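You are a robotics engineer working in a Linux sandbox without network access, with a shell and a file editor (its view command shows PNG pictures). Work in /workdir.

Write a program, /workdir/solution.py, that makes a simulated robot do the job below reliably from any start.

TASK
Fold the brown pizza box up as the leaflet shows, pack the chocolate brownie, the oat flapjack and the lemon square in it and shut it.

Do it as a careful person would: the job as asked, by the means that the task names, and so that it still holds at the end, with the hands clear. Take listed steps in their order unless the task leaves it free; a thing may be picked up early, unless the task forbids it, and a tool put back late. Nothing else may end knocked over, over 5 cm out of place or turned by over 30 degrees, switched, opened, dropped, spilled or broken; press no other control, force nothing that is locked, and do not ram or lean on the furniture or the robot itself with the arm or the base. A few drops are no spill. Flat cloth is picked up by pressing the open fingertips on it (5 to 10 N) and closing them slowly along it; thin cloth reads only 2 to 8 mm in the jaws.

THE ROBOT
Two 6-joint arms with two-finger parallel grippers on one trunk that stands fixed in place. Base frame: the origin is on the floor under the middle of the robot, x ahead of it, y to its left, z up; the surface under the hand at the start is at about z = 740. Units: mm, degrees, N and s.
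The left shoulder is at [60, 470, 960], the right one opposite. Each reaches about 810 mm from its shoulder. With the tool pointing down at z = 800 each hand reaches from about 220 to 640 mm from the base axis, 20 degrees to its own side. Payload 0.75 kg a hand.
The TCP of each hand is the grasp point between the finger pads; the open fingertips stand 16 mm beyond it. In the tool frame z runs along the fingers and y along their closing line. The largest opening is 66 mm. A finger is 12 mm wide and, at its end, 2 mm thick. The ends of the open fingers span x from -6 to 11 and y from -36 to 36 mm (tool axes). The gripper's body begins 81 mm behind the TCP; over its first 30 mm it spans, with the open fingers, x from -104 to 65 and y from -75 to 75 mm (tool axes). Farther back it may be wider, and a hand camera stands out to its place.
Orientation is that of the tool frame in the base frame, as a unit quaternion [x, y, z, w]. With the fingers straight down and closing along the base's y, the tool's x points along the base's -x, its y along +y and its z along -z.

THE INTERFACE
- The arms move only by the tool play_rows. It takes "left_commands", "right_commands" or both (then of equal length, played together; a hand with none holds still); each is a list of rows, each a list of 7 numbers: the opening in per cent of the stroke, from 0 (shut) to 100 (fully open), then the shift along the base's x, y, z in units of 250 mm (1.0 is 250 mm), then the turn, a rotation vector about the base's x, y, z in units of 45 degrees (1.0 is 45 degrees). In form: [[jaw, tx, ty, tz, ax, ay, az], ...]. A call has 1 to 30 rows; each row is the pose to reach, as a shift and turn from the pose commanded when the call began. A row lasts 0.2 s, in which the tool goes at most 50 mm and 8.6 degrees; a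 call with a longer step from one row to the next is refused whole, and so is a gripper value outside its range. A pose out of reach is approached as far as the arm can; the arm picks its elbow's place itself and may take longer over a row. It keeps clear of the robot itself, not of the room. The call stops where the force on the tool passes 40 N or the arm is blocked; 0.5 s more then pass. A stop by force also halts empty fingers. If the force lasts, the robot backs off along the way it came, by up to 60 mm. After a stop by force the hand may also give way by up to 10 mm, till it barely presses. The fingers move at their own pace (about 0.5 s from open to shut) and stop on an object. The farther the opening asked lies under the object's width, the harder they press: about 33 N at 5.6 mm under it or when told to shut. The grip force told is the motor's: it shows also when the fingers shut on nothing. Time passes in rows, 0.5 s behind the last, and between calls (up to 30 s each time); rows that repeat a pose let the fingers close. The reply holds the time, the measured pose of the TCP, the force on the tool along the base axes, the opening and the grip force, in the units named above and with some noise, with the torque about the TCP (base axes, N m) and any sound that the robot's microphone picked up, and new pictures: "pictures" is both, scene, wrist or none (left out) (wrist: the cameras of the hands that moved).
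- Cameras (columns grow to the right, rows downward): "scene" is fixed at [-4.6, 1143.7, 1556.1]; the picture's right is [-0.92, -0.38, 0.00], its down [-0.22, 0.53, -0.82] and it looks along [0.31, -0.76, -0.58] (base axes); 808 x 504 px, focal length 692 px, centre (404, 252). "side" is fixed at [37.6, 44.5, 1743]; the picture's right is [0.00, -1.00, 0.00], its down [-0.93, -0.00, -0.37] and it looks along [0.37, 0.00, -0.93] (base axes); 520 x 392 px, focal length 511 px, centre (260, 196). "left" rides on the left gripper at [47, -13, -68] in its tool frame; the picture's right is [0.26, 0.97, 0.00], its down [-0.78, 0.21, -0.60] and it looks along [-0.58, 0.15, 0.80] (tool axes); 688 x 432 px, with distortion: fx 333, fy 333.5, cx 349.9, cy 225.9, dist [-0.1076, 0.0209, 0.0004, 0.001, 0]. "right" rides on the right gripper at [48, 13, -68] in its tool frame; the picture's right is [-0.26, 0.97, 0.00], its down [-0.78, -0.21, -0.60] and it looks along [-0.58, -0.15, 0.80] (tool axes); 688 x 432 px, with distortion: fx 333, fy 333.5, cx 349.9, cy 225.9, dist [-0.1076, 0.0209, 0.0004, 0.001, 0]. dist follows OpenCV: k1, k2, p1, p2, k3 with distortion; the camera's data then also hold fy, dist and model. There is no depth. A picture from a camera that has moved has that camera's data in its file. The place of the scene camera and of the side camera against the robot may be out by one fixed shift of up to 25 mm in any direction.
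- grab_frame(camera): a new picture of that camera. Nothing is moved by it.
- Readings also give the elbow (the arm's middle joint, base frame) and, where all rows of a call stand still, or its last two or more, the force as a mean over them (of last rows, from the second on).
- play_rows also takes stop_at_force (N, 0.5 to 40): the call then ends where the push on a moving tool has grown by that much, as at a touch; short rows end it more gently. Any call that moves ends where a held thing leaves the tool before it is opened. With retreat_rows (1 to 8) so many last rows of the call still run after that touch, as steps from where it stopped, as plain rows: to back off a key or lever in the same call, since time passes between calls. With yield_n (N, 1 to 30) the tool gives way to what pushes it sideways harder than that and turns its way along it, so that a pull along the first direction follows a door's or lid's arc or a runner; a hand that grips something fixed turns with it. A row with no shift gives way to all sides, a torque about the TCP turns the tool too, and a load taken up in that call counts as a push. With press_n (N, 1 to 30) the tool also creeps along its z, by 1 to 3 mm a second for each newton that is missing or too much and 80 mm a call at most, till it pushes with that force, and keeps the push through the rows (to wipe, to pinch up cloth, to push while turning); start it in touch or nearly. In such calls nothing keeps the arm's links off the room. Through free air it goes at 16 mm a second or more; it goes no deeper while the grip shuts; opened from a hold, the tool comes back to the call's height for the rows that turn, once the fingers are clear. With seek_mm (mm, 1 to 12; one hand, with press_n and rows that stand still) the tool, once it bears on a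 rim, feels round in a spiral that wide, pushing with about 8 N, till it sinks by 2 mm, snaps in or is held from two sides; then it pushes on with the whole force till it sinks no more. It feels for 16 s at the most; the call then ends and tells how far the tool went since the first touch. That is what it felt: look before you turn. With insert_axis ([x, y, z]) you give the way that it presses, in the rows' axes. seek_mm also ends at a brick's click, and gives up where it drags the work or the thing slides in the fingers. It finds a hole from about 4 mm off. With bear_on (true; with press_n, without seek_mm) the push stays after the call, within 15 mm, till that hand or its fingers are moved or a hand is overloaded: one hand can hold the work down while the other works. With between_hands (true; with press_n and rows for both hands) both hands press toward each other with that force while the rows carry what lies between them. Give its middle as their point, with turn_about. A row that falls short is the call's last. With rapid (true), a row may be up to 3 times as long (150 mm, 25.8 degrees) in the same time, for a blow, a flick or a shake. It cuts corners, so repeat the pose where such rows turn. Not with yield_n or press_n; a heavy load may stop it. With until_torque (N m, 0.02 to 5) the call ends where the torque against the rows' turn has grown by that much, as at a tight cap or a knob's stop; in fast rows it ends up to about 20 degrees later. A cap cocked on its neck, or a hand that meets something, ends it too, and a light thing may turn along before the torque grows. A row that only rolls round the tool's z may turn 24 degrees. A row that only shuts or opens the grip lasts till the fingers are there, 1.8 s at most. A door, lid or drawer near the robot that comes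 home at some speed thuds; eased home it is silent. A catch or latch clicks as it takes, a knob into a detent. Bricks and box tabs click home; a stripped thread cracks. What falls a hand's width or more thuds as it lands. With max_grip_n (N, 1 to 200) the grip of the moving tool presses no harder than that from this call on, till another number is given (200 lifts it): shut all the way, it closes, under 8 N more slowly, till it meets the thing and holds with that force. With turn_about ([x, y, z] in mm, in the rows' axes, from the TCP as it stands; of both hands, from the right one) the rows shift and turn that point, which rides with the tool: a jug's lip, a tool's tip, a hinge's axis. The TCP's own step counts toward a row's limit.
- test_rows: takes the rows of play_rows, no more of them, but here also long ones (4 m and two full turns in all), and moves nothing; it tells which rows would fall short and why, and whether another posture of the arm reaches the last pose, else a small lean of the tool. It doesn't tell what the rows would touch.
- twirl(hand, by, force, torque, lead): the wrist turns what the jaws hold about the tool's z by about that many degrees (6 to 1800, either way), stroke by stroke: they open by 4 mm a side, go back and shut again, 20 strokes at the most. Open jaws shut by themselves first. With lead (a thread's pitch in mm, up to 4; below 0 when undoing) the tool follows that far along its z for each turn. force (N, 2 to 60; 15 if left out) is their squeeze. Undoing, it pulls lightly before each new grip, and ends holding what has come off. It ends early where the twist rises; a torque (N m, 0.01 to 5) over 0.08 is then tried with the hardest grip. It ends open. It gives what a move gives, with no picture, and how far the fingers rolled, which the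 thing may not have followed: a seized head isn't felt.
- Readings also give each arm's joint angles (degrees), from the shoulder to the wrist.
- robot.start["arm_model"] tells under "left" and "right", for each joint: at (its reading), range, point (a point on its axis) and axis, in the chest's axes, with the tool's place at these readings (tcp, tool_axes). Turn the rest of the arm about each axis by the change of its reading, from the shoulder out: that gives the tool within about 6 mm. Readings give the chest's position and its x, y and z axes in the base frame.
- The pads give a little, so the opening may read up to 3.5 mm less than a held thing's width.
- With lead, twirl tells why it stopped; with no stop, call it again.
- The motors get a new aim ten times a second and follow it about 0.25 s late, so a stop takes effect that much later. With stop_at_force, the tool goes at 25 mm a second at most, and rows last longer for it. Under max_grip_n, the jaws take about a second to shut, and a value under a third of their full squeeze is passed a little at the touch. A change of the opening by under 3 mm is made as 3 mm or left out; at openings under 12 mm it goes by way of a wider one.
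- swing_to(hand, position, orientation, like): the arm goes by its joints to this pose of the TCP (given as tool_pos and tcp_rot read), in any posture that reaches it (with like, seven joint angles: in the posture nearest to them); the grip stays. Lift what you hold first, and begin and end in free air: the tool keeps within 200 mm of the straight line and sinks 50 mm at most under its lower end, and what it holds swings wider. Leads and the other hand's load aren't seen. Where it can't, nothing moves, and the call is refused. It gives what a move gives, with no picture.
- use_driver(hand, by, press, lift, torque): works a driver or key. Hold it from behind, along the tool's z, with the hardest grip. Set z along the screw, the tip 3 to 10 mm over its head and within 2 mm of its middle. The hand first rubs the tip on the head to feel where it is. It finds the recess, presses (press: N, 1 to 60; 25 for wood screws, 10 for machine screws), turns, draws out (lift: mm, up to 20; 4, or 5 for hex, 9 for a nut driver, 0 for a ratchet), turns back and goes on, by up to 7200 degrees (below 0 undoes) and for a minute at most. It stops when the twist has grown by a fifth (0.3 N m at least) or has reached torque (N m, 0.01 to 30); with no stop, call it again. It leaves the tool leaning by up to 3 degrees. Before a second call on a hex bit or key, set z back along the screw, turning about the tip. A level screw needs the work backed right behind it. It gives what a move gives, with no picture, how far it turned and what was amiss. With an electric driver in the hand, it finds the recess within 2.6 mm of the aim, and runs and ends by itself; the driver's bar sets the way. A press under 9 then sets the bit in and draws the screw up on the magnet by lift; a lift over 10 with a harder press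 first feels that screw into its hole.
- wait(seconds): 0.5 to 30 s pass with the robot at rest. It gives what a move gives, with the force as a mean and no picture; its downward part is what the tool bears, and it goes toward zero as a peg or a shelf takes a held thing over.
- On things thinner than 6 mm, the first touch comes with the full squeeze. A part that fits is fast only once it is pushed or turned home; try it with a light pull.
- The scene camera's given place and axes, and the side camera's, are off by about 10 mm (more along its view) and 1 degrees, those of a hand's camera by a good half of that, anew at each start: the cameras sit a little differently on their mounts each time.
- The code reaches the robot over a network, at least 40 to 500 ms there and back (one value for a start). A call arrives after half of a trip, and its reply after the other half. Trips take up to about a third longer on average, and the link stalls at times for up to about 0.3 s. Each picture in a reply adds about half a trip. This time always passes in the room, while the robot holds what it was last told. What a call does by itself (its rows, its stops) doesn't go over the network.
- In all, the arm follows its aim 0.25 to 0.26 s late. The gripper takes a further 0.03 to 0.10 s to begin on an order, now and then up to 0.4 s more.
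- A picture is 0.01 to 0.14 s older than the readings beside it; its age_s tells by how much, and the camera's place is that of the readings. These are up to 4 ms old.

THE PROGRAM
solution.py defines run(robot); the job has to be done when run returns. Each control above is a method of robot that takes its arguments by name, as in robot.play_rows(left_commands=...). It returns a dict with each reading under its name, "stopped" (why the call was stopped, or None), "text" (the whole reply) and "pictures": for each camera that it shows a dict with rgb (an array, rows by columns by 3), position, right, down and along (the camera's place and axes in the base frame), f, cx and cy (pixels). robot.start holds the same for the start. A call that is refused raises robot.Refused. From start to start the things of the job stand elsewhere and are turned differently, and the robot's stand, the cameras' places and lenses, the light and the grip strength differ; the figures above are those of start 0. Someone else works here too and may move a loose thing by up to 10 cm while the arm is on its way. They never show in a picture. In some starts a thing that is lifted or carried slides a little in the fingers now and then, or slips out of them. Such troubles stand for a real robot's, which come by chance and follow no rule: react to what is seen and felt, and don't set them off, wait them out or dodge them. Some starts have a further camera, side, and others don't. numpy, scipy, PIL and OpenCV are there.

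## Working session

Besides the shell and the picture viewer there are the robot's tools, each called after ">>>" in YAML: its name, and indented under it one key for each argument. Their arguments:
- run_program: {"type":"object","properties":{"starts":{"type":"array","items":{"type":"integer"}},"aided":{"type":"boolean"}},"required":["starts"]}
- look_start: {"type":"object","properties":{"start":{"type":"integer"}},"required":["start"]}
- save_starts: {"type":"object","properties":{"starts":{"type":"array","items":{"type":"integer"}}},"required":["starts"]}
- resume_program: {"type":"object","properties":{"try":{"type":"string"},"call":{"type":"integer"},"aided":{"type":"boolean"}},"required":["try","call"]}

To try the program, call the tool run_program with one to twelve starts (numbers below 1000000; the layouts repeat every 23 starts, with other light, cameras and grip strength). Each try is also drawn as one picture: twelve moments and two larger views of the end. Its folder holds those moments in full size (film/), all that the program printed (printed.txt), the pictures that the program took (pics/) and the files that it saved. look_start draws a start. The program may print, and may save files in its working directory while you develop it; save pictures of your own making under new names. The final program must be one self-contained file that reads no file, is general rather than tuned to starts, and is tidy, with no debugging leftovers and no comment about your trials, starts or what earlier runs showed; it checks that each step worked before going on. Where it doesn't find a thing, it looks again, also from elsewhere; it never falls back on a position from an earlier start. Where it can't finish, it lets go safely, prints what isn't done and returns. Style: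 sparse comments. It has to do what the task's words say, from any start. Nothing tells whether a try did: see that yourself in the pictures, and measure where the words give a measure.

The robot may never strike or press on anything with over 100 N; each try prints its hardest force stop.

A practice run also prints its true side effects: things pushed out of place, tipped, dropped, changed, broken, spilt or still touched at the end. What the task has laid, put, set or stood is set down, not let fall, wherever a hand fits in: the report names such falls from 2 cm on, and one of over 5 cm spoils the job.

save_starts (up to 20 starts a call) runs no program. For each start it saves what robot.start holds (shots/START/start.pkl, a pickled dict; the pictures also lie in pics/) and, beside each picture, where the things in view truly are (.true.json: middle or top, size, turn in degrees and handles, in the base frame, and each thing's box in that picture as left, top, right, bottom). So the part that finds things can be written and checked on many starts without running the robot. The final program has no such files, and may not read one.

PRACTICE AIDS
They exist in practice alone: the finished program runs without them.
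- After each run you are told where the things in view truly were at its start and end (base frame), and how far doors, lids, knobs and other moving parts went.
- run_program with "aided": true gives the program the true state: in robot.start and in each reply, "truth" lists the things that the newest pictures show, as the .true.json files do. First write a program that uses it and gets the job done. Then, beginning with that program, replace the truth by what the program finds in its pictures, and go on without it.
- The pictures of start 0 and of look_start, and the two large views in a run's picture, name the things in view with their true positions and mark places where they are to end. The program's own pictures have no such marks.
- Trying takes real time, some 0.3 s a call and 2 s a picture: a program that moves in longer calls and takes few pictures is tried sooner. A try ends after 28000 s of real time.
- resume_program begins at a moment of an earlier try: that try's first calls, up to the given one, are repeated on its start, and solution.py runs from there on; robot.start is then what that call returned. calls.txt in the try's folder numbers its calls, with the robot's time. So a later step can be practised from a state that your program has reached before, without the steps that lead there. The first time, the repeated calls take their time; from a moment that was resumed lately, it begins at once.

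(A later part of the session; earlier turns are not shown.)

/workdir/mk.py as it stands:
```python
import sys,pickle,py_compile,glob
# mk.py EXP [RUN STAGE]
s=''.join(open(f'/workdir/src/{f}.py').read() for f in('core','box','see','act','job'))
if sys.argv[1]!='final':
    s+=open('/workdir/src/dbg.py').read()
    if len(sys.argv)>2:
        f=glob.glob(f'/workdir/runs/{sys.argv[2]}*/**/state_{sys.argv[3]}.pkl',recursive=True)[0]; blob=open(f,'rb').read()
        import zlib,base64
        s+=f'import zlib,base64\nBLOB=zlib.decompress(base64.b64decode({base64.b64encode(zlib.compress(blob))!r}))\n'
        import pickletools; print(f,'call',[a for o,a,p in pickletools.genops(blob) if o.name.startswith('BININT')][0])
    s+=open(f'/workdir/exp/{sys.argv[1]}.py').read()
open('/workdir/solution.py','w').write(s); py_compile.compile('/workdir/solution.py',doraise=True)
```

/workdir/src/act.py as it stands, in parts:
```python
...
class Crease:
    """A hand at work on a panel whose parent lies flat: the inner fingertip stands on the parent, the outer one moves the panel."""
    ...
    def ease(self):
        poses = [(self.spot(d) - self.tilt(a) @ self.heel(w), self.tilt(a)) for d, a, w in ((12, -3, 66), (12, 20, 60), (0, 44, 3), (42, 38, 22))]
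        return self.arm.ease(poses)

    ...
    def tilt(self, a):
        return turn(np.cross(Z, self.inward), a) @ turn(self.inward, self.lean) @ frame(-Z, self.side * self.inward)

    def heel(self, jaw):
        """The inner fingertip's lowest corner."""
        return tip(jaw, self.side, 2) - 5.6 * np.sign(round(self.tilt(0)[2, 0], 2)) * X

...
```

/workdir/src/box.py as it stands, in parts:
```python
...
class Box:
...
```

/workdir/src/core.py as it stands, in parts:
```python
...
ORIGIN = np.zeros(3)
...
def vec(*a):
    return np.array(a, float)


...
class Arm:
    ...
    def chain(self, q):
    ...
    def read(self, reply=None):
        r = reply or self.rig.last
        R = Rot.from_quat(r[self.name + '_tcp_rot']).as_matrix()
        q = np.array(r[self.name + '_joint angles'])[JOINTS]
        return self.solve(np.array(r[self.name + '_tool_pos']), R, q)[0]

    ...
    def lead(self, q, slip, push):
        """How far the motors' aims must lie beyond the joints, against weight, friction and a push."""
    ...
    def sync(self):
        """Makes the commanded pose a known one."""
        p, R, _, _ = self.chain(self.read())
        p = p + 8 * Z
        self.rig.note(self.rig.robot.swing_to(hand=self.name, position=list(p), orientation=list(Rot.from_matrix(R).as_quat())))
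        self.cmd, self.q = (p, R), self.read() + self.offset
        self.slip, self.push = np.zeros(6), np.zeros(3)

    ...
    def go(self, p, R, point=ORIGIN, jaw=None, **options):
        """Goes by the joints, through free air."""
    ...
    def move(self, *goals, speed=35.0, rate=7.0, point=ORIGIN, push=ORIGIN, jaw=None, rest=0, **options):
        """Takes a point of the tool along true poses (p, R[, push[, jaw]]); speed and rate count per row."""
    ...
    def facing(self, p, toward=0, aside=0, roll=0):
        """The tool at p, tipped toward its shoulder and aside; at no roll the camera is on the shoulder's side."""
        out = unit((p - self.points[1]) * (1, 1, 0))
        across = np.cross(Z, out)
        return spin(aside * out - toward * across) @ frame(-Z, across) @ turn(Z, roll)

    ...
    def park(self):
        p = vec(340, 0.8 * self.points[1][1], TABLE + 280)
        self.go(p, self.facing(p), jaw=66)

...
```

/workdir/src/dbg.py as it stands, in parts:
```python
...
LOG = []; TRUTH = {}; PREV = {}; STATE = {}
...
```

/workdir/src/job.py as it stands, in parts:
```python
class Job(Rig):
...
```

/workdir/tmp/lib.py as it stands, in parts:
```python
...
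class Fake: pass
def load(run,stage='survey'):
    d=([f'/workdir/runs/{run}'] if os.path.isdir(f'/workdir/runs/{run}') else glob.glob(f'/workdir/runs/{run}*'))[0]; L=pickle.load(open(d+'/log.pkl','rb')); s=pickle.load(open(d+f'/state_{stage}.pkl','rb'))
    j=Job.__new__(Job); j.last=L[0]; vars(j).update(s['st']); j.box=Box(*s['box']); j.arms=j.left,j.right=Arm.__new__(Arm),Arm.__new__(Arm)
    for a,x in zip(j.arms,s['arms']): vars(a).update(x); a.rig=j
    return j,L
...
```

>>> run_program:
  starts: [1,12,16]
  aided: true

```text
start 1: the program ran to its end; ended at 248 s after 96 calls; force stops 1, the hardest at 40 N; side effects: bake box is still touched; picture: runs/072_start1/film.png
truly, at the start (base frame, mm): brown pizza box middle [517.0, 308.0, 741.0], turned -8.0 degrees; chocolate brownie middle [443.0, -53.0, 758.0], turned -121.0 degrees; brown pizza box inside top [517.0, 309.0, 743.0], turned -8.0 degrees; oat flapjack middle [507.0, -101.0, 757.0], turned -131.0 degrees; lemon square middle [571.0, -149.0, 757.0], turned -124.0 degrees; white serving board middle [507.0, -101.0, 744.0], turned -127.0 degrees; brown pizza box left front ear middle [393.0, 210.0, 741.0], turned to -0.0 degrees (shut 90.0, open 0.0); brown pizza box left side middle [410.0, 323.0, 741.0], turned to 0.0 degrees (shut 90.0, open 0.0); brown pizza box front wall middle [500.0, 196.0, 741.0], turned to -0.0 degrees (shut 90.0, open 0.0); brown pizza box wall top middle [496.0, 168.0, 741.0], turned to -0.0 degrees (shut 90.0, open 0.0); brown pizza box inner wall middle [492.0, 142.0, 741.0], turned to 0.0 degrees (shut 90.0, open 0.0); brown pizza box left back ear middle [426.0, 435.0, 741.0], turned to 0.0 degrees (shut 90.0, open 0.0); brown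 pizza box back wall middle [533.0, 420.0, 741.0], turned to -0.0 degrees (shut 90.0, open 0.0); brown pizza box right front ear middle [607.0, 178.0, 741.0], turned to -0.0 degrees (shut 90.0, open 0.0); brown pizza box right side middle [624.0, 292.0, 741.0], turned to 0.0 degrees (shut 90.0, open 0.0); brown pizza box left lid wing middle [452.0, 544.0, 741.0], turned to 0.0 degrees (shut 90.0, open 0.0)
truly, at the end (base frame, mm): brown pizza box middle [499.0, 374.0, 741.0], turned -8.0 degrees; chocolate brownie middle [443.0, -53.0, 758.0], turned -121.0 degrees; brown pizza box inside top [499.0, 376.0, 743.0], turned -8.0 degrees; oat flapjack middle [507.0, -101.0, 757.0], turned -131.0 degrees; lemon square middle [571.0, -149.0, 757.0], turned -124.0 degrees; brown pizza box left side middle [395.0, 388.0, 754.0], turned to 30.2 degrees (shut 90.0, open 0.0); brown pizza box left back ear middle [410.0, 500.0, 754.0], turned to 0.0 degrees (shut 90.0, open 0.0); brown pizza box back wall middle [514.0, 486.0, 741.0], turned to -0.0 degrees (shut 90.0, open 0.0); brown pizza box left front ear middle [379.0, 274.0, 754.0], turned to -0.0 degrees (shut 90.0, open 0.0); brown pizza box front wall middle [484.0, 262.0, 742.0], turned to 0.3 degrees (shut 90.0, open 0.0); brown pizza box wall top middle [480.0, 234.0, 742.0], turned to -0.0 degrees (shut 90.0, open 0.0); brown pizza box left lid wing middle [432.0, 610.0, 742.0], turned to 0.0 degrees (shut 90.0, open 0.0); brown pizza box right side middle [606.0, 359.0, 742.0], turned to 0.1 degrees (shut 90.0, open 0.0); brown pizza box inner wall middle [476.0, 208.0, 742.0], turned to -0.0 degrees (shut 90.0, open 0.0); brown pizza box lid middle [529.0, 593.0, 741.0], turned to 0.0 degrees (shut 90.0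, open 0.0); brown pizza box right back ear middle [621.0, 471.0, 742.0], turned to 0.0 degrees (shut 90.0, open 0.0)
truly, parts that move: brown pizza box left front ear turns from 90 (shut) to 0 (open) degrees: -0 at the start, -0 to -0 on the way, -0 at the end; brown pizza box left side turns from 90 (shut) to 0 (open) degrees: 0 at the start, 0 to 64.1 on the way, 30.2 at the end; brown pizza box front wall turns from 90 (shut) to 0 (open) degrees: -0 at the start, -0 to 0.4 on the way, 0.3 at the end; brown pizza box wall top turns from 90 (shut) to 0 (open) degrees: -0 at the start, -0 to -0 on the way, -0 at the end; brown pizza box inner wall turns from 90 (shut) to 0 (open) degrees: 0 at the start, 0 to 0 on the way, -0 at the end; brown pizza box left back ear turns from 90 (shut) to 0 (open) degrees: 0 at the start, 0 to 0 on the way, 0 at the end; brown pizza box back wall turns from 90 (shut) to 0 (open) degrees: -0 at the start, -0 to -0 on the way, -0 at the end; brown pizza box right front ear turns from 90 (shut) to 0 (open) degrees: -0 at the start, -0 to -0 on the way, -0 at the end
60 cal [15, 9] 1.0 [ 0.2 -0.   0.3 -0.4 -1.1 -2.8  2.  -1.3  1.4] [ 1.6  0.6 -0.6 -5.  -1.4  0.3 -2.   1.3  0.5]
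60 cal [15, 10] 1.0 [ 0.2 -0.   0.3 -0.4 -1.1 -2.8  2.8 -1.7  1.4] [ 1.5  0.6 -0.6 -5.  -1.4  0.3 -2.8  1.7  0.3]
60 == survey box 521,306,-9 
71 see 1.05 485,375,-8 
73 see 1.01 485,375,-8 
82 see 1.00 486,376,-8 LS=20(21)
90 see 1.00 492,375,-8 LS=28(30)
95 STOP stroke.roll.move l[-94  19   8] F[ 4  0 -1] w48/0 stopped in row 6 (left hand): the force on the tool passed its limit at 40 N (the readings are from after the 
96 TROUBLE the left hand was stopped: stopped in row 6 (left hand): the force on the tool passed its limit at 40 N (the readings are from after the stop); the commanded pose is now the measured one ['sides', 'fold', 'stroke', 'roll', 'move', 'follow', 'play']

start 12: the program ran to its end; ended at 594 s after 293 calls; force stops 0; side effects: none; picture: runs/072_start12/film.png
truly, at the start (base frame, mm): brown pizza box middle [505.0, 173.0, 741.0], turned -2.0 degrees; chocolate brownie middle [377.0, -156.0, 758.0], turned -148.0 degrees; brown pizza box inside top [505.0, 174.0, 743.0], turned -2.0 degrees; oat flapjack middle [412.0, -228.0, 757.0], turned -158.0 degrees; lemon square middle [448.0, -299.0, 757.0], turned -151.0 degrees; white serving board middle [412.0, -228.0, 744.0], turned -154.0 degrees; brown pizza box left front ear middle [393.0, 62.0, 741.0], turned to -0.0 degrees (shut 90.0, open 0.0); brown pizza box left side middle [397.0, 177.0, 741.0], turned to 0.0 degrees (shut 90.0, open 0.0); brown pizza box front wall middle [501.0, 59.0, 741.0], turned to -0.0 degrees (shut 90.0, open 0.0); brown pizza box wall top middle [499.0, 32.0, 741.0], turned to -0.0 degrees (shut 90.0, open 0.0); brown pizza box inner wall middle [498.0, 5.0, 741.0], turned to 0.0 degrees (shut 90.0, open 0.0); brown pizza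 box left back ear middle [401.0, 289.0, 741.0], turned to 0.0 degrees (shut 90.0, open 0.0); brown pizza box back wall middle [509.0, 286.0, 741.0], turned to -0.0 degrees (shut 90.0, open 0.0); brown pizza box right front ear middle [608.0, 54.0, 741.0], turned to -0.0 degrees (shut 90.0, open 0.0); brown pizza box right side middle [613.0, 168.0, 741.0], turned to 0.0 degrees (shut 90.0, open 0.0); brown pizza box left lid wing middle [415.0, 401.0, 741.0], turned to 0.0 degrees (shut 90.0, open 0.0)
truly, at the end (base frame, mm): brown pizza box middle [283.0, 239.0, 742.0], turned 1.0 degrees; chocolate brownie middle [377.0, -156.0, 758.0], turned -148.0 degrees; brown pizza box inside top [283.0, 240.0, 743.0], turned 1.0 degrees; oat flapjack middle [412.0, -228.0, 757.0], turned -158.0 degrees; lemon square middle [448.0, -299.0, 757.0], turned -151.0 degrees; brown pizza box left side middle [194.0, 238.0, 765.0], turned to 78.2 degrees (shut 90.0, open 0.0); brown pizza box left front ear middle [194.0, 123.0, 765.0], turned to -2.4 degrees (shut 90.0, open 0.0); brown pizza box left back ear middle [192.0, 350.0, 765.0], turned to -2.5 degrees (shut 90.0, open 0.0); brown pizza box front wall middle [284.0, 125.0, 742.0], turned to 0.0 degrees (shut 90.0, open 0.0); brown pizza box back wall middle [282.0, 352.0, 742.0], turned to 0.0 degrees (shut 90.0, open 0.0); brown pizza box wall top middle [285.0, 98.0, 742.0], turned to -0.0 degrees (shut 90.0, open 0.0); brown pizza box inner wall middle [285.0, 71.0, 742.0], turned to 0.0 degrees (shut 90.0, open 0.0); brown pizza box right side middle [391.0, 240.0, 742.0], turned to 0.5 degrees (shut 90.0, open 0.0); brown pizza box right front ear middle [392.0, 125.0, 742.0], turned to 0.4 degrees (shut 90.0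, open 0.0); brown pizza box left lid wing middle [182.0, 462.0, 742.0], turned to 0.0 degrees (shut 90.0, open 0.0); brown pizza box right back ear middle [390.0, 353.0, 742.0], turned to 0.6 degrees (shut 90.0, open 0.0)
truly, parts that move: brown pizza box left front ear turns from 90 (shut) to 0 (open) degrees: -0 at the start, -15.7 to 0.1 on the way, -2.4 at the end; brown pizza box left side turns from 90 (shut) to 0 (open) degrees: 0 at the start, 0 to 142 on the way, 78.2 at the end; brown pizza box front wall turns from 90 (shut) to 0 (open) degrees: -0 at the start, -0 to 0.2 on the way, 0 at the end; brown pizza box wall top turns from 90 (shut) to 0 (open) degrees: -0 at the start, -0 to -0 on the way, -0 at the end; brown pizza box inner wall turns from 90 (shut) to 0 (open) degrees: 0 at the start, 0 to 0 on the way, 0 at the end; brown pizza box left back ear turns from 90 (shut) to 0 (open) degrees: 0 at the start, -15.8 to 0.1 on the way, -2.5 at the end; brown pizza box back wall turns from 90 (shut) to 0 (open) degrees: -0 at the start, -0 to 0.1 on the way, 0 at the end; brown pizza box right front ear turns from 90 (shut) to 0 (open) degrees: -0 at the start, -0 to 0.5 on the way, 0.4 at the end
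60 cal [9, 11] 1.0 [-1.9 -0.2 -0.1  7.2  1.8 -1.   4.6  1.9 -0.5] [-0.1 -0.1  0.1 -0.7  0.7 -1.1 -4.6 -1.9 -0.6]
60 cal [15, 11] 1.0 [-2.  -0.3 -0.   7.2  1.7 -1.   4.4  2.1 -1.2] [-0.1 -0.1  0.1 -0.7  0.6 -1.1 -4.4 -2.1 -0.5]
60 == survey box 502,168,-3 
71 see 1.02 467,228,-2 
73 see 1.00 468,227,-2 
83 see 1.00 458,229,-3 LS=-2(0)
92 see 0.99 459,229,-4 LS=5(10)
101 see 1.02 460,229,-4 LS=25(28)
112 see 1.00 474,227,-4 LS=63(64)
116 STOP sweep.rock.move l[-56  21  13] F[0 0 6] w20/4 stopped in row 21 (left hand): the held thing left the tool; the commanded pose is now the measured one
122 see 1.03 490,224,-4 LS=79(79)
132 see 1.01 435,229,-1 
134 see 1.00 436,229,-0 
144 see 1.01 433,227,-0 RS=1(1)
155 see 1.00 420,228,-0 RS=1(0)
166 see 1.00 420,228,0 RS=1(0)
177 see 0.00 420,228,0 RS=1(0)
181 see 1.02 400,229,0 RS=0(0)
184 see 1.00 401,230,0 
195 see 1.00 395,228,0 RS=1(0)
206 see 1.01 383,229,1 RS=1(0)
217 see 1.00 372,229,1 RS=1(0)
228 see 0.00 372,229,1 RS=1(0)
232 see 0.00 372,229,1 RS=1(0)
234 see 1.03 350,231,0 RS=0(0)
246 see 1.00 341,230,2 RS=1(0)
256 see 0.00 341,230,2 RS=1(1)
260 see 0.00 341,230,2 RS=1(1)
262 see 1.06 316,234,1 RS=-0(1)
274 see 1.00 301,234,1 RS=1(0)
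284 see 0.00 301,234,1 RS=1(0)
288 see 0.00 301,234,1 RS=1(0)
290 see 0.97 280,237,0 RS=-0(0)
293 TROUBLE the left hand was stopped: row 1 (row 1: the arm would meet the robot's body; short by 14.0 mm and 1.0 degrees) ['sides', 'fold', 'place', 'slide', 'move', 'follow', 'play']

start 16: the program ran to its end; ended at 431 s after 148 calls; force stops 0; side effects: none; picture: runs/072_start16/film.png
truly, at the start (base frame, mm): brown pizza box middle [361.0, 100.0, 741.0], turned -25.0 degrees; chocolate brownie middle [534.0, -275.0, 758.0], turned -6.0 degrees; brown pizza box inside top [362.0, 102.0, 743.0], turned -25.0 degrees; oat flapjack middle [551.0, -197.0, 757.0], turned -16.0 degrees; lemon square middle [568.0, -118.0, 757.0], turned -9.0 degrees; brown pizza box front wall middle [313.0, -2.0, 741.0], turned to -0.0 degrees (shut 90.0, open 0.0); brown pizza box wall top middle [301.0, -27.0, 741.0], turned to -0.0 degrees (shut 90.0, open 0.0); brown pizza box right side middle [459.0, 54.0, 741.0], turned to 0.0 degrees (shut 90.0, open 0.0); brown pizza box left side middle [263.0, 147.0, 741.0], turned to 0.0 degrees (shut 90.0, open 0.0); brown pizza box inner wall middle [290.0, -51.0, 741.0], turned to 0.0 degrees (shut 90.0, open 0.0); brown pizza box right front ear middle [410.0, -49.0, 741.0], turned to -0.0 degrees (shut 90.0, open 0.0); brown pizza box left front ear middle [214.0, 43.0, 741.0], turned to -0.0 degrees (shut 90.0, open 0.0); brown pizza box back wall middle [409.0, 203.0, 741.0], turned to -0.0 degrees (shut 90.0, open 0.0); brown pizza box right back ear middle [507.0, 156.0, 741.0], turned to 0.0 degrees (shut 90.0, open 0.0); brown pizza box left back ear middle [311.0, 248.0, 741.0], turned to 0.0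 degrees (shut 90.0, open 0.0); brown pizza box lid middle [455.0, 301.0, 741.0], turned to 0.0 degrees (shut 90.0, open 0.0)
truly, at the end (base frame, mm): brown pizza box middle [400.0, 224.0, 742.0], turned 0.0 degrees; chocolate brownie middle [534.0, -275.0, 758.0], turned -6.0 degrees; brown pizza box inside top [400.0, 226.0, 743.0], turned 0.0 degrees; oat flapjack middle [551.0, -197.0, 757.0], turned -16.0 degrees; lemon square middle [568.0, -118.0, 757.0], turned -9.0 degrees; brown pizza box right side middle [487.0, 224.0, 765.0], turned to 80.9 degrees (shut 90.0, open 0.0); brown pizza box right back ear middle [488.0, 337.0, 765.0], turned to -1.1 degrees (shut 90.0, open 0.0); brown pizza box right front ear middle [488.0, 109.0, 765.0], turned to -1.1 degrees (shut 90.0, open 0.0); brown pizza box back wall middle [400.0, 338.0, 742.0], turned to 0.0 degrees (shut 90.0, open 0.0); brown pizza box front wall middle [399.0, 111.0, 742.0], turned to 0.1 degrees (shut 90.0, open 0.0); brown pizza box left side middle [313.0, 225.0, 766.0], turned to 84.4 degrees (shut 90.0, open 0.0); brown pizza box wall top middle [399.0, 84.0, 742.0], turned to -0.0 degrees (shut 90.0, open 0.0); brown pizza box inner wall middle [399.0, 57.0, 742.0], turned to -0.0 degrees (shut 90.0, open 0.0); brown pizza box left back ear middle [310.0, 337.0, 765.0], turned to -7.2 degrees (shut 90.0, open 0.0); brown pizza box left front ear middle [309.0, 110.0, 765.0], turned to -7.2 degrees (shut 90.0, open 0.0); brown pizza box right lid wing middle [499.0, 449.0, 742.0], turned to 0.0 degrees (shut 90.0, open 0.0)
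truly, parts that move: brown pizza box front wall turns from 90 (shut) to 0 (open) degrees: -0 at the start, -0 to 0.1 on the way, 0.1 at the end; brown pizza box wall top turns from 90 (shut) to 0 (open) degrees: -0 at the start, -0 to -0 on the way, -0 at the end; brown pizza box right side turns from 90 (shut) to 0 (open) degrees: 0 at the start, 0 to 135.9 on the way, 80.9 at the end; brown pizza box left side turns from 90 (shut) to 0 (open) degrees: 0 at the start, 0 to 141.2 on the way, 84.4 at the end; brown pizza box inner wall turns from 90 (shut) to 0 (open) degrees: 0 at the start, 0 to 0 on the way, -0 at the end; brown pizza box right front ear turns from 90 (shut) to 0 (open) degrees: -0 at the start, -2.9 to 0.1 on the way, -1.1 at the end; brown pizza box left front ear turns from 90 (shut) to 0 (open) degrees: -0 at the start, -13.3 to -0 on the way, -7.2 at the end; brown pizza box back wall turns from 90 (shut) to 0 (open) degrees: -0 at the start, -0.2 to 0.2 on the way, 0 at the end
60 cal [13, 8] 1.0 [ 1.4  0.4 -0.2 -6.  -1.3 -1.1 -4.4 -2.6  0.7] [-0.3  0.4 -0.2  0.8  0.5  3.8  4.4  2.6  0.5]
60 cal [15, 11] 1.0 [ 1.5  0.3 -0.1 -6.1 -1.3 -1.1 -4.  -2.4  0.2] [-0.4  0.4 -0.2  0.8  0.4  3.8  4.   2.4  0.6]
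60 == survey box 363,105,-25 
62 see 1.00 364,105,-25 
71 see 1.01 365,103,-25 LS=22(21)
79 see 1.00 371,100,-25 LS=31(30)
87 see 1.00 371,99,-26 LS=60(60)
95 see 0.99 379,95,-26 LS=86(85) LFE=0(-7) LBE=0(-7)
105 see 1.00 430,229,-1 
107 see 0.99 430,228,-1 
116 see 1.02 428,227,-1 RS=12(10)
124 see 1.00 416,228,-0 RS=17(18)
132 see 1.04 411,230,0 RS=30(29)
140 see 1.00 412,230,0 RS=60(59)
148 see 1.00 401,230,0 RS=80(81)
148 == sides box 401,230,0 LS=85 RS=80 LFE=-4(-7) RFE=-4(-1) LBE=-8 RBE=-4(-1)
```

```bash
cd /workdir; sed -n '/^90 see/,$p' runs/072_start1/detail.txt | cut -c1-110; echo; sed -n '/^134 see/,/^177 see/p' runs/072_start12/detail.txt | cut -c1-110; echo; sed -n '/^107 see/,/^124 see/p' runs/072_start16/detail.txt
```

```text
90 see 1.00 492,375,-8 LS=28(30)
91 stroke.land.move l[-102   18    9] F[-4  0  4] w66/0
92 stroke.land.move l[-100   19    2] F[ 3 -1 32] w66/0 T 488,375,-8
93 fold.stroke.move l[-95  19   2] F[-9  0 27] w54/10 T 487,375,-8
94 fold.stroke.grip l[-95  19   2] F[-7 -1 27] w54/15 T 488,375,-8
95 stroke.roll.move l[-94  19   8] F[ 4  0 -1] w48/0 T 499,374,-8
95 STOP stroke.roll.move l[-94  19   8] F[ 4  0 -1] w48/0 stopped in row 6 (left hand): the force on the tool 
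96 roll.move.restore r[ -39 -773  264] F[ 0  0 -4] w66/0
96 TROUBLE the left hand was stopped: stopped in row 6 (left hand): the force on the tool passed its limit at 

134 see 1.00 436,229,-0 
135 stroke.land.move l[111  23  20] F[-3  1  3] w66/0
136 stroke.land.move l[109  22   4] F[ 4 -3 20] w66/0
137 stroke.land.move l[108  22   4] F[14 -7  6] w66/0
138 fold.stroke.move l[103  24   3] F[10 -4  8] w50/7 T 434,233,0
139 stroke.roll.move l[103  24   3] F[ 9 -5  9] w49/5
140 fold.stroke.grip l[103  24   3] F[ 9 -5 10] w49/9
141 stroke.roll.move l[88 25  7] F[ 2 -2 -1] w5/0 T 439,232,0
142 stroke.rock.move l[125  22   9] F[-12   5   2] w66/0 T 436,232,0
143 fold.stroke.move l[126  21 123] F[ 3 -2 -5] w66/0
144 view.snap.grip l[126  20 124] F[ 3 -2 -4] w66/0
144 see 1.01 433,227,-0 RS=1(1)
145 stroke.land.move l[109  24  18] F[0 0 3] w66/0
146 stroke.land.move l[107  24   4] F[ 4 -3 21] w66/0
147 stroke.land.move l[106  24   4] F[11 -6  7] w66/0
148 stroke.land.move l[106  24   3] F[11 -6  8] w66/0
149 fold.stroke.move l[103  25   3] F[ 9 -4  6] w57/5 T 435,232,0
150 stroke.roll.move l[103  25   3] F[ 8 -4  7] w55/6 T 434,232,0 RS=1
151 fold.stroke.grip l[104  26   5] F[ 7 -4  6] w36/6 T 426,232,0
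152 stroke.roll.move l[94 26  5] F[ 7 -4  1] w0/25 T 425,233,0 RS=0
153 stroke.rock.move l[132  24  10] F[-13   5   3] w66/0 T 423,232,0
154 fold.stroke.move l[133  22 121] F[ 4 -1 -4] w66/0
155 view.snap.grip l[133  22 122] F[ 3 -1 -4] w66/0
155 see 1.00 420,228,-0 RS=1(0)
156 stroke.land.move l[109  24  19] F[1 0 3] w66/0
157 stroke.land.move l[107  24   4] F[-3  2 21] w65/0
158 stroke.land.move l[106  24   3] F[ 9 -6  8] w66/0
159 stroke.land.move l[106  24   3] F[ 8 -5  8] w66/0
160 fold.stroke.move l[104  25   3] F[13 -6  8] w56/8
161 stroke.roll.move l[104  25   3] F[ 5 -3  9] w55/5 T 422,232,0
162 fold.stroke.grip l[106  25   4] F[ 9 -4  6] w47/6 T 420,232,0 RS=2
163 stroke.roll.move l[95 26 11] F[ 3 -3  4] w20/0 T 421,233,0 RS=0
164 stroke.rock.move l[126  24   9] F[-10   5   3] w66/0 T 422,232,1
165 fold.stroke.move l[126  23 122] F[ 3 -1 -5] w66/0
166 view.snap.grip l[126  23 122] F[ 3 -1 -4] w66/0
166 see 1.00 420,228,0 RS=1(0)
167 stroke.land.move l[109  23  18] F[0 1 3] w66/0
168 stroke.land.move l[108  24   4] F[ 2 -1 20] w65/0
169 stroke.land.move l[108  24   4] F[10 -5  8] w66/0
170 stroke.land.move l[108  24   3] F[10 -6  6] w66/1
171 fold.stroke.move l[103  25   3] F[ 5 -2  6] w57/6 T 421,232,1
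172 stroke.roll.move l[103  25   4] F[ 9 -4  8] w57/6 RS=1
173 fold.stroke.grip l[104  26   4] F[1 1 5] w30/0 T 409,233,0
174 stroke.roll.move l[95 27  5] F[ 7 -5  1] w0/2 T 405,234,0 LS=79 RS=-0
175 stroke.rock.move l[133  24  10] F[-10   7   2] w66/0 T 404,233,1
176 fold.stroke.move l[133  24 122] F[ 3 -2 -6] w66/0
177 view.snap.grip l[133  24 123] F[ 2 -1 -5] w66/0
177 see 0.00 420,228,0 RS=1(0)

107 see 0.99 430,228,-1 
108 stroke.land.move l[106   5  11] F[-6  3  3] w66/0
109 stroke.land.move l[107   5   1] F[13 -5 26] w66/0
110 fold.stroke.move l[103   5   2] F[13 -6 12] w58/8
111 stroke.roll.move l[103   5   2] F[10 -5 14] w58/9 RS=1
112 fold.stroke.grip l[103   5   2] F[10 -4 14] w58/9
113 stroke.roll.move l[86  6 10] F[ 1 -1  4] w18/0 RS=10
114 stroke.rock.move l[112   6   3] F[-13   6   5] w66/0 T 427,223,-1
115 fold.stroke.move l[113   7 115] F[ 3  0 -5] w66/0
116 view.snap.grip l[113   7 115] F[ 1 -1 -4] w66/0
116 see 1.02 428,227,-1 RS=12(10)
117 stroke.land.move l[103   6  10] F[ 3 -1  3] w66/0
118 stroke.land.move l[103   6   1] F[ 1 -1 26] w65/0
119 fold.stroke.move l[102   6   2] F[ 4 -2 11] w60/9 T 429,222,-1
120 fold.stroke.grip l[102   6   2] F[ 5 -1 12] w60/10
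121 stroke.roll.move l[92  8 19] F[ 6 -4 10] w44/9 T 417,224,-1 RS=46
122 stroke.rock.move l[107   5   4] F[-12   6   5] w66/1 T 415,224,-1 RS=18
123 fold.stroke.move l[109   9 115] F[ 2  0 -5] w66/0 T 416,224,-1
124 view.snap.grip l[109   8 116] F[ 6 -3 -4] w66/0
124 see 1.00 416,228,-0 RS=17(18)
```

```bash
cd /workdir; python3 - <<'E'
s=open('/workdir/src/dbg.py').read()
s+='''_follow = Arm.follow
def follow(a, steps, **o):
    r = _follow(a, steps, **o)
    LOG.append(dict(follow=a.name, q=a.q.copy(), slip=a.slip.copy(), push=a.push.copy(), lead=a.lead(a.q, a.slip, a.push), read=a.read() + a.offset, force=r[a.name + '_force'], n=CALLS[0], who=LOG[-1].get('who')))
    return r
Arm.follow = follow
'''
open('/workdir/src/dbg.py','w').write(s)
E
cat > exp/c.py <<'E'
@guard
def run(j):
    rng=np.random.default_rng(1)
    for a in j.arms: a.sync(); a.park()
    for a in j.arms:
        n=0
        while n<40:
            p=vec(rng.uniform(320,580),np.sign(a.points[1][1])*rng.uniform(100,450),rng.uniform(900,960)); R=a.facing(p,rng.uniform(-15,30),rng.uniform(-25,25),rng.uniform(-80,80))
            if a.ease([(p,R)])>5:
                a.go(p,R); n+=1
                try: a.move((p+rng.normal(size=3)*12,None),speed=5)
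                except Trouble: pass
        a.park()
E
python3 mk.py c
```

```text
(no output)
```

>>> run_program:
  starts: [12,16]

```text
start 12: the program ran to its end; ended at 374 s after 167 calls; force stops 0; side effects: none; picture: runs/073_start12/film.png
truly, at the start (base frame, mm): brown pizza box middle [505.0, 173.0, 741.0], turned -2.0 degrees; chocolate brownie middle [377.0, -156.0, 758.0], turned -148.0 degrees; brown pizza box inside top [505.0, 174.0, 743.0], turned -2.0 degrees; oat flapjack middle [412.0, -228.0, 757.0], turned -158.0 degrees; lemon square middle [448.0, -299.0, 757.0], turned -151.0 degrees; white serving board middle [412.0, -228.0, 744.0], turned -154.0 degrees; brown pizza box left front ear middle [393.0, 62.0, 741.0], turned to -0.0 degrees (shut 90.0, open 0.0); brown pizza box left side middle [397.0, 177.0, 741.0], turned to 0.0 degrees (shut 90.0, open 0.0); brown pizza box front wall middle [501.0, 59.0, 741.0], turned to -0.0 degrees (shut 90.0, open 0.0); brown pizza box wall top middle [499.0, 32.0, 741.0], turned to -0.0 degrees (shut 90.0, open 0.0); brown pizza box inner wall middle [498.0, 5.0, 741.0], turned to 0.0 degrees (shut 90.0, open 0.0); brown pizza box left back ear middle [401.0, 289.0, 741.0], turned to 0.0 degrees (shut 90.0, open 0.0); brown pizza box back wall middle [509.0, 286.0, 741.0], turned to -0.0 degrees (shut 90.0, open 0.0); brown pizza box right front ear middle [608.0, 54.0, 741.0], turned to -0.0 degrees (shut 90.0, open 0.0); brown pizza box right side middle [613.0, 168.0, 741.0], turned to 0.0 degrees (shut 90.0, open 0.0); brown pizza box left lid wing middle [415.0, 401.0, 741.0], turned to 0.0 degrees (shut 90.0, open 0.0)
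truly, at the end (base frame, mm): brown pizza box middle [505.0, 173.0, 741.0], turned -2.0 degrees; chocolate brownie middle [377.0, -156.0, 758.0], turned -148.0 degrees; brown pizza box inside top [505.0, 174.0, 743.0], turned -2.0 degrees; oat flapjack middle [412.0, -228.0, 757.0], turned -158.0 degrees; lemon square middle [448.0, -299.0, 757.0], turned -151.0 degrees; brown pizza box left lid wing middle [415.0, 401.0, 741.0], turned to 0.0 degrees (shut 90.0, open 0.0); brown pizza box left back ear middle [401.0, 289.0, 741.0], turned to 0.0 degrees (shut 90.0, open 0.0); white serving board middle [412.0, -228.0, 744.0], turned -154.0 degrees; brown pizza box lid middle [513.0, 394.0, 741.0], turned to 0.0 degrees (shut 90.0, open 0.0); brown pizza box back wall middle [509.0, 286.0, 741.0], turned to -0.0 degrees (shut 90.0, open 0.0); brown pizza box left side middle [397.0, 177.0, 741.0], turned to 0.0 degrees (shut 90.0, open 0.0); brown pizza box lid flap middle [517.0, 497.0, 741.0], turned to 0.0 degrees (shut 90.0, open 0.0); brown pizza box right lid wing middle [612.0, 393.0, 741.0], turned to 0.0 degrees (shut 90.0, open 0.0); brown pizza box right back ear middle [617.0, 281.0, 741.0], turned to 0.0 degrees (shut 90.0, open 0.0); brown pizza box left front ear middle [393.0, 62.0, 741.0], turned to -0.0 degrees (shut 90.0, open 0.0); brown pizza box right side middle [613.0, 168.0, 741.0], turned to 0.0 degrees (shut 90.0, open 0.0)
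truly, parts that move: brown pizza box left front ear turns from 90 (shut) to 0 (open) degrees: -0 at the start, -0 to -0 on the way, -0 at the end; brown pizza box left side turns from 90 (shut) to 0 (open) degrees: 0 at the start, 0 to 0 on the way, 0 at the end; brown pizza box front wall turns from 90 (shut) to 0 (open) degrees: -0 at the start, -0 to -0 on the way, -0 at the end; brown pizza box wall top turns from 90 (shut) to 0 (open) degrees: -0 at the start, -0 to -0 on the way, -0 at the end; brown pizza box inner wall turns from 90 (shut) to 0 (open) degrees: 0 at the start, 0 to 0 on the way, 0 at the end; brown pizza box left back ear turns from 90 (shut) to 0 (open) degrees: 0 at the start, 0 to 0 on the way, 0 at the end; brown pizza box back wall turns from 90 (shut) to 0 (open) degrees: -0 at the start, -0 to -0 on the way, -0 at the end; brown pizza box right front ear turns from 90 (shut) to 0 (open) degrees: -0 at the start, -0 to -0 on the way, -0 at the end

start 16: the program ran to its end; ended at 426 s after 167 calls; force stops 0; side effects: none; picture: runs/073_start16/film.png
truly, at the start (base frame, mm): brown pizza box middle [361.0, 100.0, 741.0], turned -25.0 degrees; chocolate brownie middle [534.0, -275.0, 758.0], turned -6.0 degrees; brown pizza box inside top [362.0, 102.0, 743.0], turned -25.0 degrees; oat flapjack middle [551.0, -197.0, 757.0], turned -16.0 degrees; lemon square middle [568.0, -118.0, 757.0], turned -9.0 degrees; brown pizza box front wall middle [313.0, -2.0, 741.0], turned to -0.0 degrees (shut 90.0, open 0.0); brown pizza box wall top middle [301.0, -27.0, 741.0], turned to -0.0 degrees (shut 90.0, open 0.0); brown pizza box right side middle [459.0, 54.0, 741.0], turned to 0.0 degrees (shut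 90.0, open 0.0); brown pizza box left side middle [263.0, 147.0, 741.0], turned to 0.0 degrees (shut 90.0, open 0.0); brown pizza box inner wall middle [290.0, -51.0, 741.0], turned to 0.0 degrees (shut 90.0, open 0.0); brown pizza box right front ear middle [410.0, -49.0, 741.0], turned to -0.0 degrees (shut 90.0, open 0.0); brown pizza box left front ear middle [214.0, 43.0, 741.0], turned to -0.0 degrees (shut 90.0, open 0.0); brown pizza box back wall middle [409.0, 203.0, 741.0], turned to -0.0 degrees (shut 90.0, open 0.0); brown pizza box right back ear middle [507.0, 156.0, 741.0], turned to 0.0 degrees (shut 90.0, open 0.0); brown pizza box left back ear middle [311.0, 248.0, 741.0], turned to 0.0 degrees (shut 90.0, open 0.0); brown pizza box lid middle [455.0, 301.0, 741.0], turned to 0.0 degrees (shut 90.0, open 0.0)
truly, at the end (base frame, mm): brown pizza box middle [361.0, 100.0, 741.0], turned -25.0 degrees; chocolate brownie middle [534.0, -275.0, 758.0], turned -6.0 degrees; brown pizza box inside top [362.0, 102.0, 743.0], turned -25.0 degrees; oat flapjack middle [551.0, -197.0, 757.0], turned -16.0 degrees; lemon square middle [568.0, -118.0, 757.0], turned -9.0 degrees; brown pizza box left lid wing middle [368.0, 345.0, 741.0], turned to 0.0 degrees (shut 90.0, open 0.0); brown pizza box left back ear middle [311.0, 248.0, 741.0], turned to 0.0 degrees (shut 90.0, open 0.0); brown pizza box lid middle [455.0, 301.0, 741.0], turned to 0.0 degrees (shut 90.0, open 0.0); brown pizza box lid flap middle [499.0, 394.0, 741.0], turned to 0.0 degrees (shut 90.0, open 0.0); brown pizza box back wall middle [409.0, 203.0, 741.0], turned to -0.0 degrees (shut 90.0, open 0.0); brown pizza box right lid wing middle [545.0, 262.0, 741.0], turned to 0.0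 degrees (shut 90.0, open 0.0); brown pizza box left side middle [263.0, 147.0, 741.0], turned to 0.0 degrees (shut 90.0, open 0.0); white serving board middle [551.0, -197.0, 744.0], turned -12.0 degrees; brown pizza box right back ear middle [507.0, 156.0, 741.0], turned to 0.0 degrees (shut 90.0, open 0.0); brown pizza box inner wall middle [290.0, -51.0, 741.0], turned to 0.0 degrees (shut 90.0, open 0.0); brown pizza box right front ear middle [410.0, -49.0, 741.0], turned to -0.0 degrees (shut 90.0, open 0.0)
truly, parts that move: brown pizza box front wall turns from 90 (shut) to 0 (open) degrees: -0 at the start, -0 to -0 on the way, -0 at the end; brown pizza box wall top turns from 90 (shut) to 0 (open) degrees: -0 at the start, -0 to -0 on the way, -0 at the end; brown pizza box right side turns from 90 (shut) to 0 (open) degrees: 0 at the start, 0 to 0 on the way, 0 at the end; brown pizza box left side turns from 90 (shut) to 0 (open) degrees: 0 at the start, 0 to 0 on the way, 0 at the end; brown pizza box inner wall turns from 90 (shut) to 0 (open) degrees: 0 at the start, 0 to 0 on the way, 0 at the end; brown pizza box right front ear turns from 90 (shut) to 0 (open) degrees: -0 at the start, -0 to -0 on the way, -0 at the end; brown pizza box left front ear turns from 90 (shut) to 0 (open) degrees: -0 at the start, -0 to -0 on the way, -0 at the end; brown pizza box back wall turns from 90 (shut) to 0 (open) degrees: -0 at the start, -0 to -0 on the way, -0 at the end
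```

```bash
cd /workdir; cat > tmp/t10.py <<'E'
exec(open('/workdir/tmp/lib.py').read())
for run in('073_start12','073_start16'):
    L=pickle.load(open(f'/workdir/runs/{run}/log.pkl','rb')); r=Fake(); r.start=L[0]; j=Job(r)
    for a in j.arms:
        D=[d for d in L if d.get('follow')==a.name]
        need=np.array([d['lead']+d['q']-d['read'] for d in D]); slip=np.array([d['slip'] for d in D])
        sag=np.array([a.lead(d['q'],np.zeros(6),ORIGIN) for d in D]); res=np.array([d['q']-d['read'] for d in D])
        dp=np.array([a.chain(d['read'])[0]-a.chain(d['q'])[0] for d in D])
        print(run,a.name,'res',res.mean(0),res.std(0),'mm',dp.mean(0),dp.std(0))
        # torque from the force reading
        for k in range(6):
            A=np.c_[np.ones(len(D)),slip[:,k]]
            if k in(1,2): A=np.c_[A,sag[:,k],slip[:,k]*abs(sag[:,k])]
            x=np.linalg.lstsq(A,need[:,k],rcond=None)[0]; print('   ',k,x,(need[:,k]-A@x).std().round(3), sag[:,k].mean().round(2))
E
python3 tmp/t10.py
```

```text
073_start12 left res [ 0.01 -0.28  0.08  0.1  -0.02 -0.07] [0.12 0.25 0.22 0.23 0.21 0.24] mm [ 0.26  0.2  -1.81] [0.69 0.85 1.59]
    0 [0.01 0.16] 0.123 0.0
    1 [-0.13  0.42  1.19  0.53] 0.132 -0.69
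    2 [0.25 0.38 1.39 0.12] 0.212 -0.48
    3 [0.09 0.28] 0.217 0.0
    4 [-0.02  0.25] 0.202 0.0
    5 [-0.07  0.19] 0.242 0.0
073_start12 right res [-0.04 -0.28  0.1  -0.03 -0.04 -0.01] [0.13 0.2  0.25 0.26 0.22 0.26] mm [-0.04  0.31 -1.72] [0.7  1.01 1.18]
    0 [-0.04  0.13] 0.133 0.0
    1 [-0.16  0.22  1.16  0.7 ] 0.15 -0.67
    2 [ 0.27  0.62  1.37 -0.5 ] 0.245 -0.49
    3 [-0.03  0.23] 0.258 0.0
    4 [-0.04  0.21] 0.223 0.0
    5 [-0.01  0.21] 0.255 0.0
073_start16 left res [-0.01 -0.24  0.06  0.02 -0.05 -0.08] [0.11 0.17 0.18 0.25 0.17 0.25] mm [-0.1  -0.03 -1.66] [0.77 0.7  1.  ]
    0 [-0.01  0.13] 0.109 0.0
    1 [-0.08  0.14  1.22  0.82] 0.102 -0.69
    2 [ 0.12  0.84  1.17 -0.76] 0.149 -0.48
    3 [0.02 0.3 ] 0.234 0.0
    4 [-0.05  0.24] 0.165 0.0
    5 [-0.09  0.26] 0.234 0.0
073_start16 right res [-0.05 -0.28  0.03  0.01  0.05 -0.05] [0.11 0.22 0.25 0.23 0.2  0.23] mm [-0.03  0.3  -2.05] [0.92 0.93 1.18]
    0 [-0.05  0.11] 0.11 0.0
    1 [-0.19  0.27  1.13  0.71] 0.114 -0.67
    2 [-0.07  0.43  0.82  0.2 ] 0.2 -0.49
    3 [0.01 0.26] 0.222 0.0
    4 [0.05 0.22] 0.195 0.0
    5 [-0.05  0.16] 0.227 0.0
```

```bash
cd /workdir; sed -n '/^71 see/,/^92 see/p' runs/072_start12/detail.txt | cut -c1-110; cat > tmp/t11.py <<'E'
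exec(open('/workdir/tmp/lib.py').read())
j,L=load('072_start12'); a=j.left; j.box=Box(436,229,0)
for r in L:
    if r.get('n') in(133,135,136,137,138) and 'text' in r:
        p,R,_,_=a.chain(a.read(r)+a.offset); print(r['n'],r['left_joint angles'],p+a.shift,R[:,2],R[:,1],r['t'])
c=Crease(a,j.box,'right side'); print(c.along,c.lean,c.side,c.room,c.tilt(-2.6),c.heel(66))
print([r['text'] for r in L if r.get('n')==135 and 'text' in r][0][:600])
E
sed -i "s/vars(j).update(s\['st'\]);/vars(j).update(s['st']); j.table=Table.__new__(Table); j.table.grid=Grid((450,200),(400,650),4); j.table.edge,j.table.gap=s['st'].get('table',(0,0));/" tmp/lib.py; python3 tmp/t11.py
```

```text
71 see 1.02 467,228,-2 
72 fold.hover.go l[-104   21  118] F[-5  2  1] w66/0
73 view.snap.grip l[-104   21  118] F[-4  4  0] w66/0
73 see 1.00 468,227,-2 
74 stroke.land.move l[-105   20   12] F[1 0 3] w66/0
75 stroke.land.move l[-105   20    1] F[-1  1 24] w66/0
76 stroke.land.move l[-105   20    1] F[-6  5 24] w66/0
77 fold.stroke.move l[-102   20    2] F[-9  5 27] w59/8 T 470,231,-2
78 stroke.roll.move l[-102   20    2] F[-8  6 25] w59/7 LS=1
79 fold.stroke.grip l[-102   20    2] F[-8  5 24] w59/9
80 stroke.roll.move l[-94  24   7] F[-6  3  5] w8/0 T 456,234,-3 LS=0
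81 stroke.rock.move l[-122   24    3] F[ 6 -3 -3] w66/0 T 461,232,-3
82 fold.stroke.move l[-124   24  116] F[ 0 -2 -6] w66/0
83 view.snap.grip l[-124   24  117] F[ 0 -1 -6] w66/0
83 see 1.00 458,229,-3 LS=-2(0)
84 stroke.land.move l[-106   21   10] F[0 0 3] w66/0
85 stroke.land.move l[-105   22    1] F[-7  6 26] w66/0
86 fold.stroke.move l[-102   22    2] F[-9  5 24] w58/8
87 stroke.roll.move l[-102   22    2] F[-7  4 23] w58/8 LS=2
88 fold.stroke.grip l[-102   21    2] F[-8  4 22] w58/15
89 stroke.roll.move l[-92  22  12] F[-3  1  9] w25/0 T 457,233,-3 LS=10
90 stroke.rock.move l[-115   23    3] F[ 6 -3 -2] w66/0 T 461,232,-3
91 fold.stroke.move l[-117   23  116] F[ 1  0 -6] w66/0
92 view.snap.grip l[-117   23  117] F[ 1 -1 -6] w66/0
92 see 0.99 459,229,-4 LS=5(10)
133 [29.9, 45.4, 0.0, 54.7, -14.3, 83.9, -61.3] [545.68 245.12 879.88] [-0.02  0.15 -0.99] [ 1.   -0.01 -0.03] 315.3
135 [29.3, 55.3, 0.0, 56.6, -13.2, 74.0, -60.7] [547.94 245.46 774.89] [-0.06  0.15 -0.99] [ 1.   -0.01 -0.07] 318.1
136 [29.3, 56.7, 0.0, 57.0, -13.0, 72.5, -60.3] [546.18 244.92 759.3 ] [-0.07  0.14 -0.99] [ 1.   -0.   -0.07] 320.5
137 [29.5, 55.3, 0.0, 59.8, -13.7, 69.7, -59.9] [545.26 245.   758.88] [-0.04  0.14 -0.99] [ 1.   -0.01 -0.05] 321.3
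138 [29.8, 54.4, 0.0, 61.9, -14.1, 68.9, -59.5] [539.72 246.92 758.49] [-0.04  0.15 -0.99] [ 1.   -0.01 -0.05] 323.3
20 -8 -1 12.642909927326599 [[ 0.01  1.   -0.04]
 [ 0.99  0.    0.14]
 [ 0.14 -0.05 -0.99]] [ -2.1 -35.   16. ]
t: 318.1
left_tool_pos: [552.5, 244.4, 775.9]
left_tcp_rot: [0.727, 0.676, 0.091, -0.079]
left_force: [-3.4, 1.1, 2.6]
left_wrist_torque: [0.11, 0.12, 0.06]
left_grip_width: 66.0
left_grasp_force: 0.2
left_joint angles: [29.3, 55.3, 0.0, 56.6, -13.2, 74.0, -60.7]
left_elbow: [305.0, 333.0, 1082.1]
right_tool_pos: [342.2, -375.1, 1027.5]
right_tcp_rot: [-0.163, 0.987, 0.004, 0.01]
right_force: [0.5, 1.4, -0.5]
right_wrist_torque: [0.01, 0.02, 0.0]
right_grip_width: 66.0
right_grasp_force: 0.2
right_joint angles: [18.5, -11.9, 0.0, 109.3, 0.3, 81.5, -0.3]
right_elbow: [56.1, -471.1, 1265.9]
left
```

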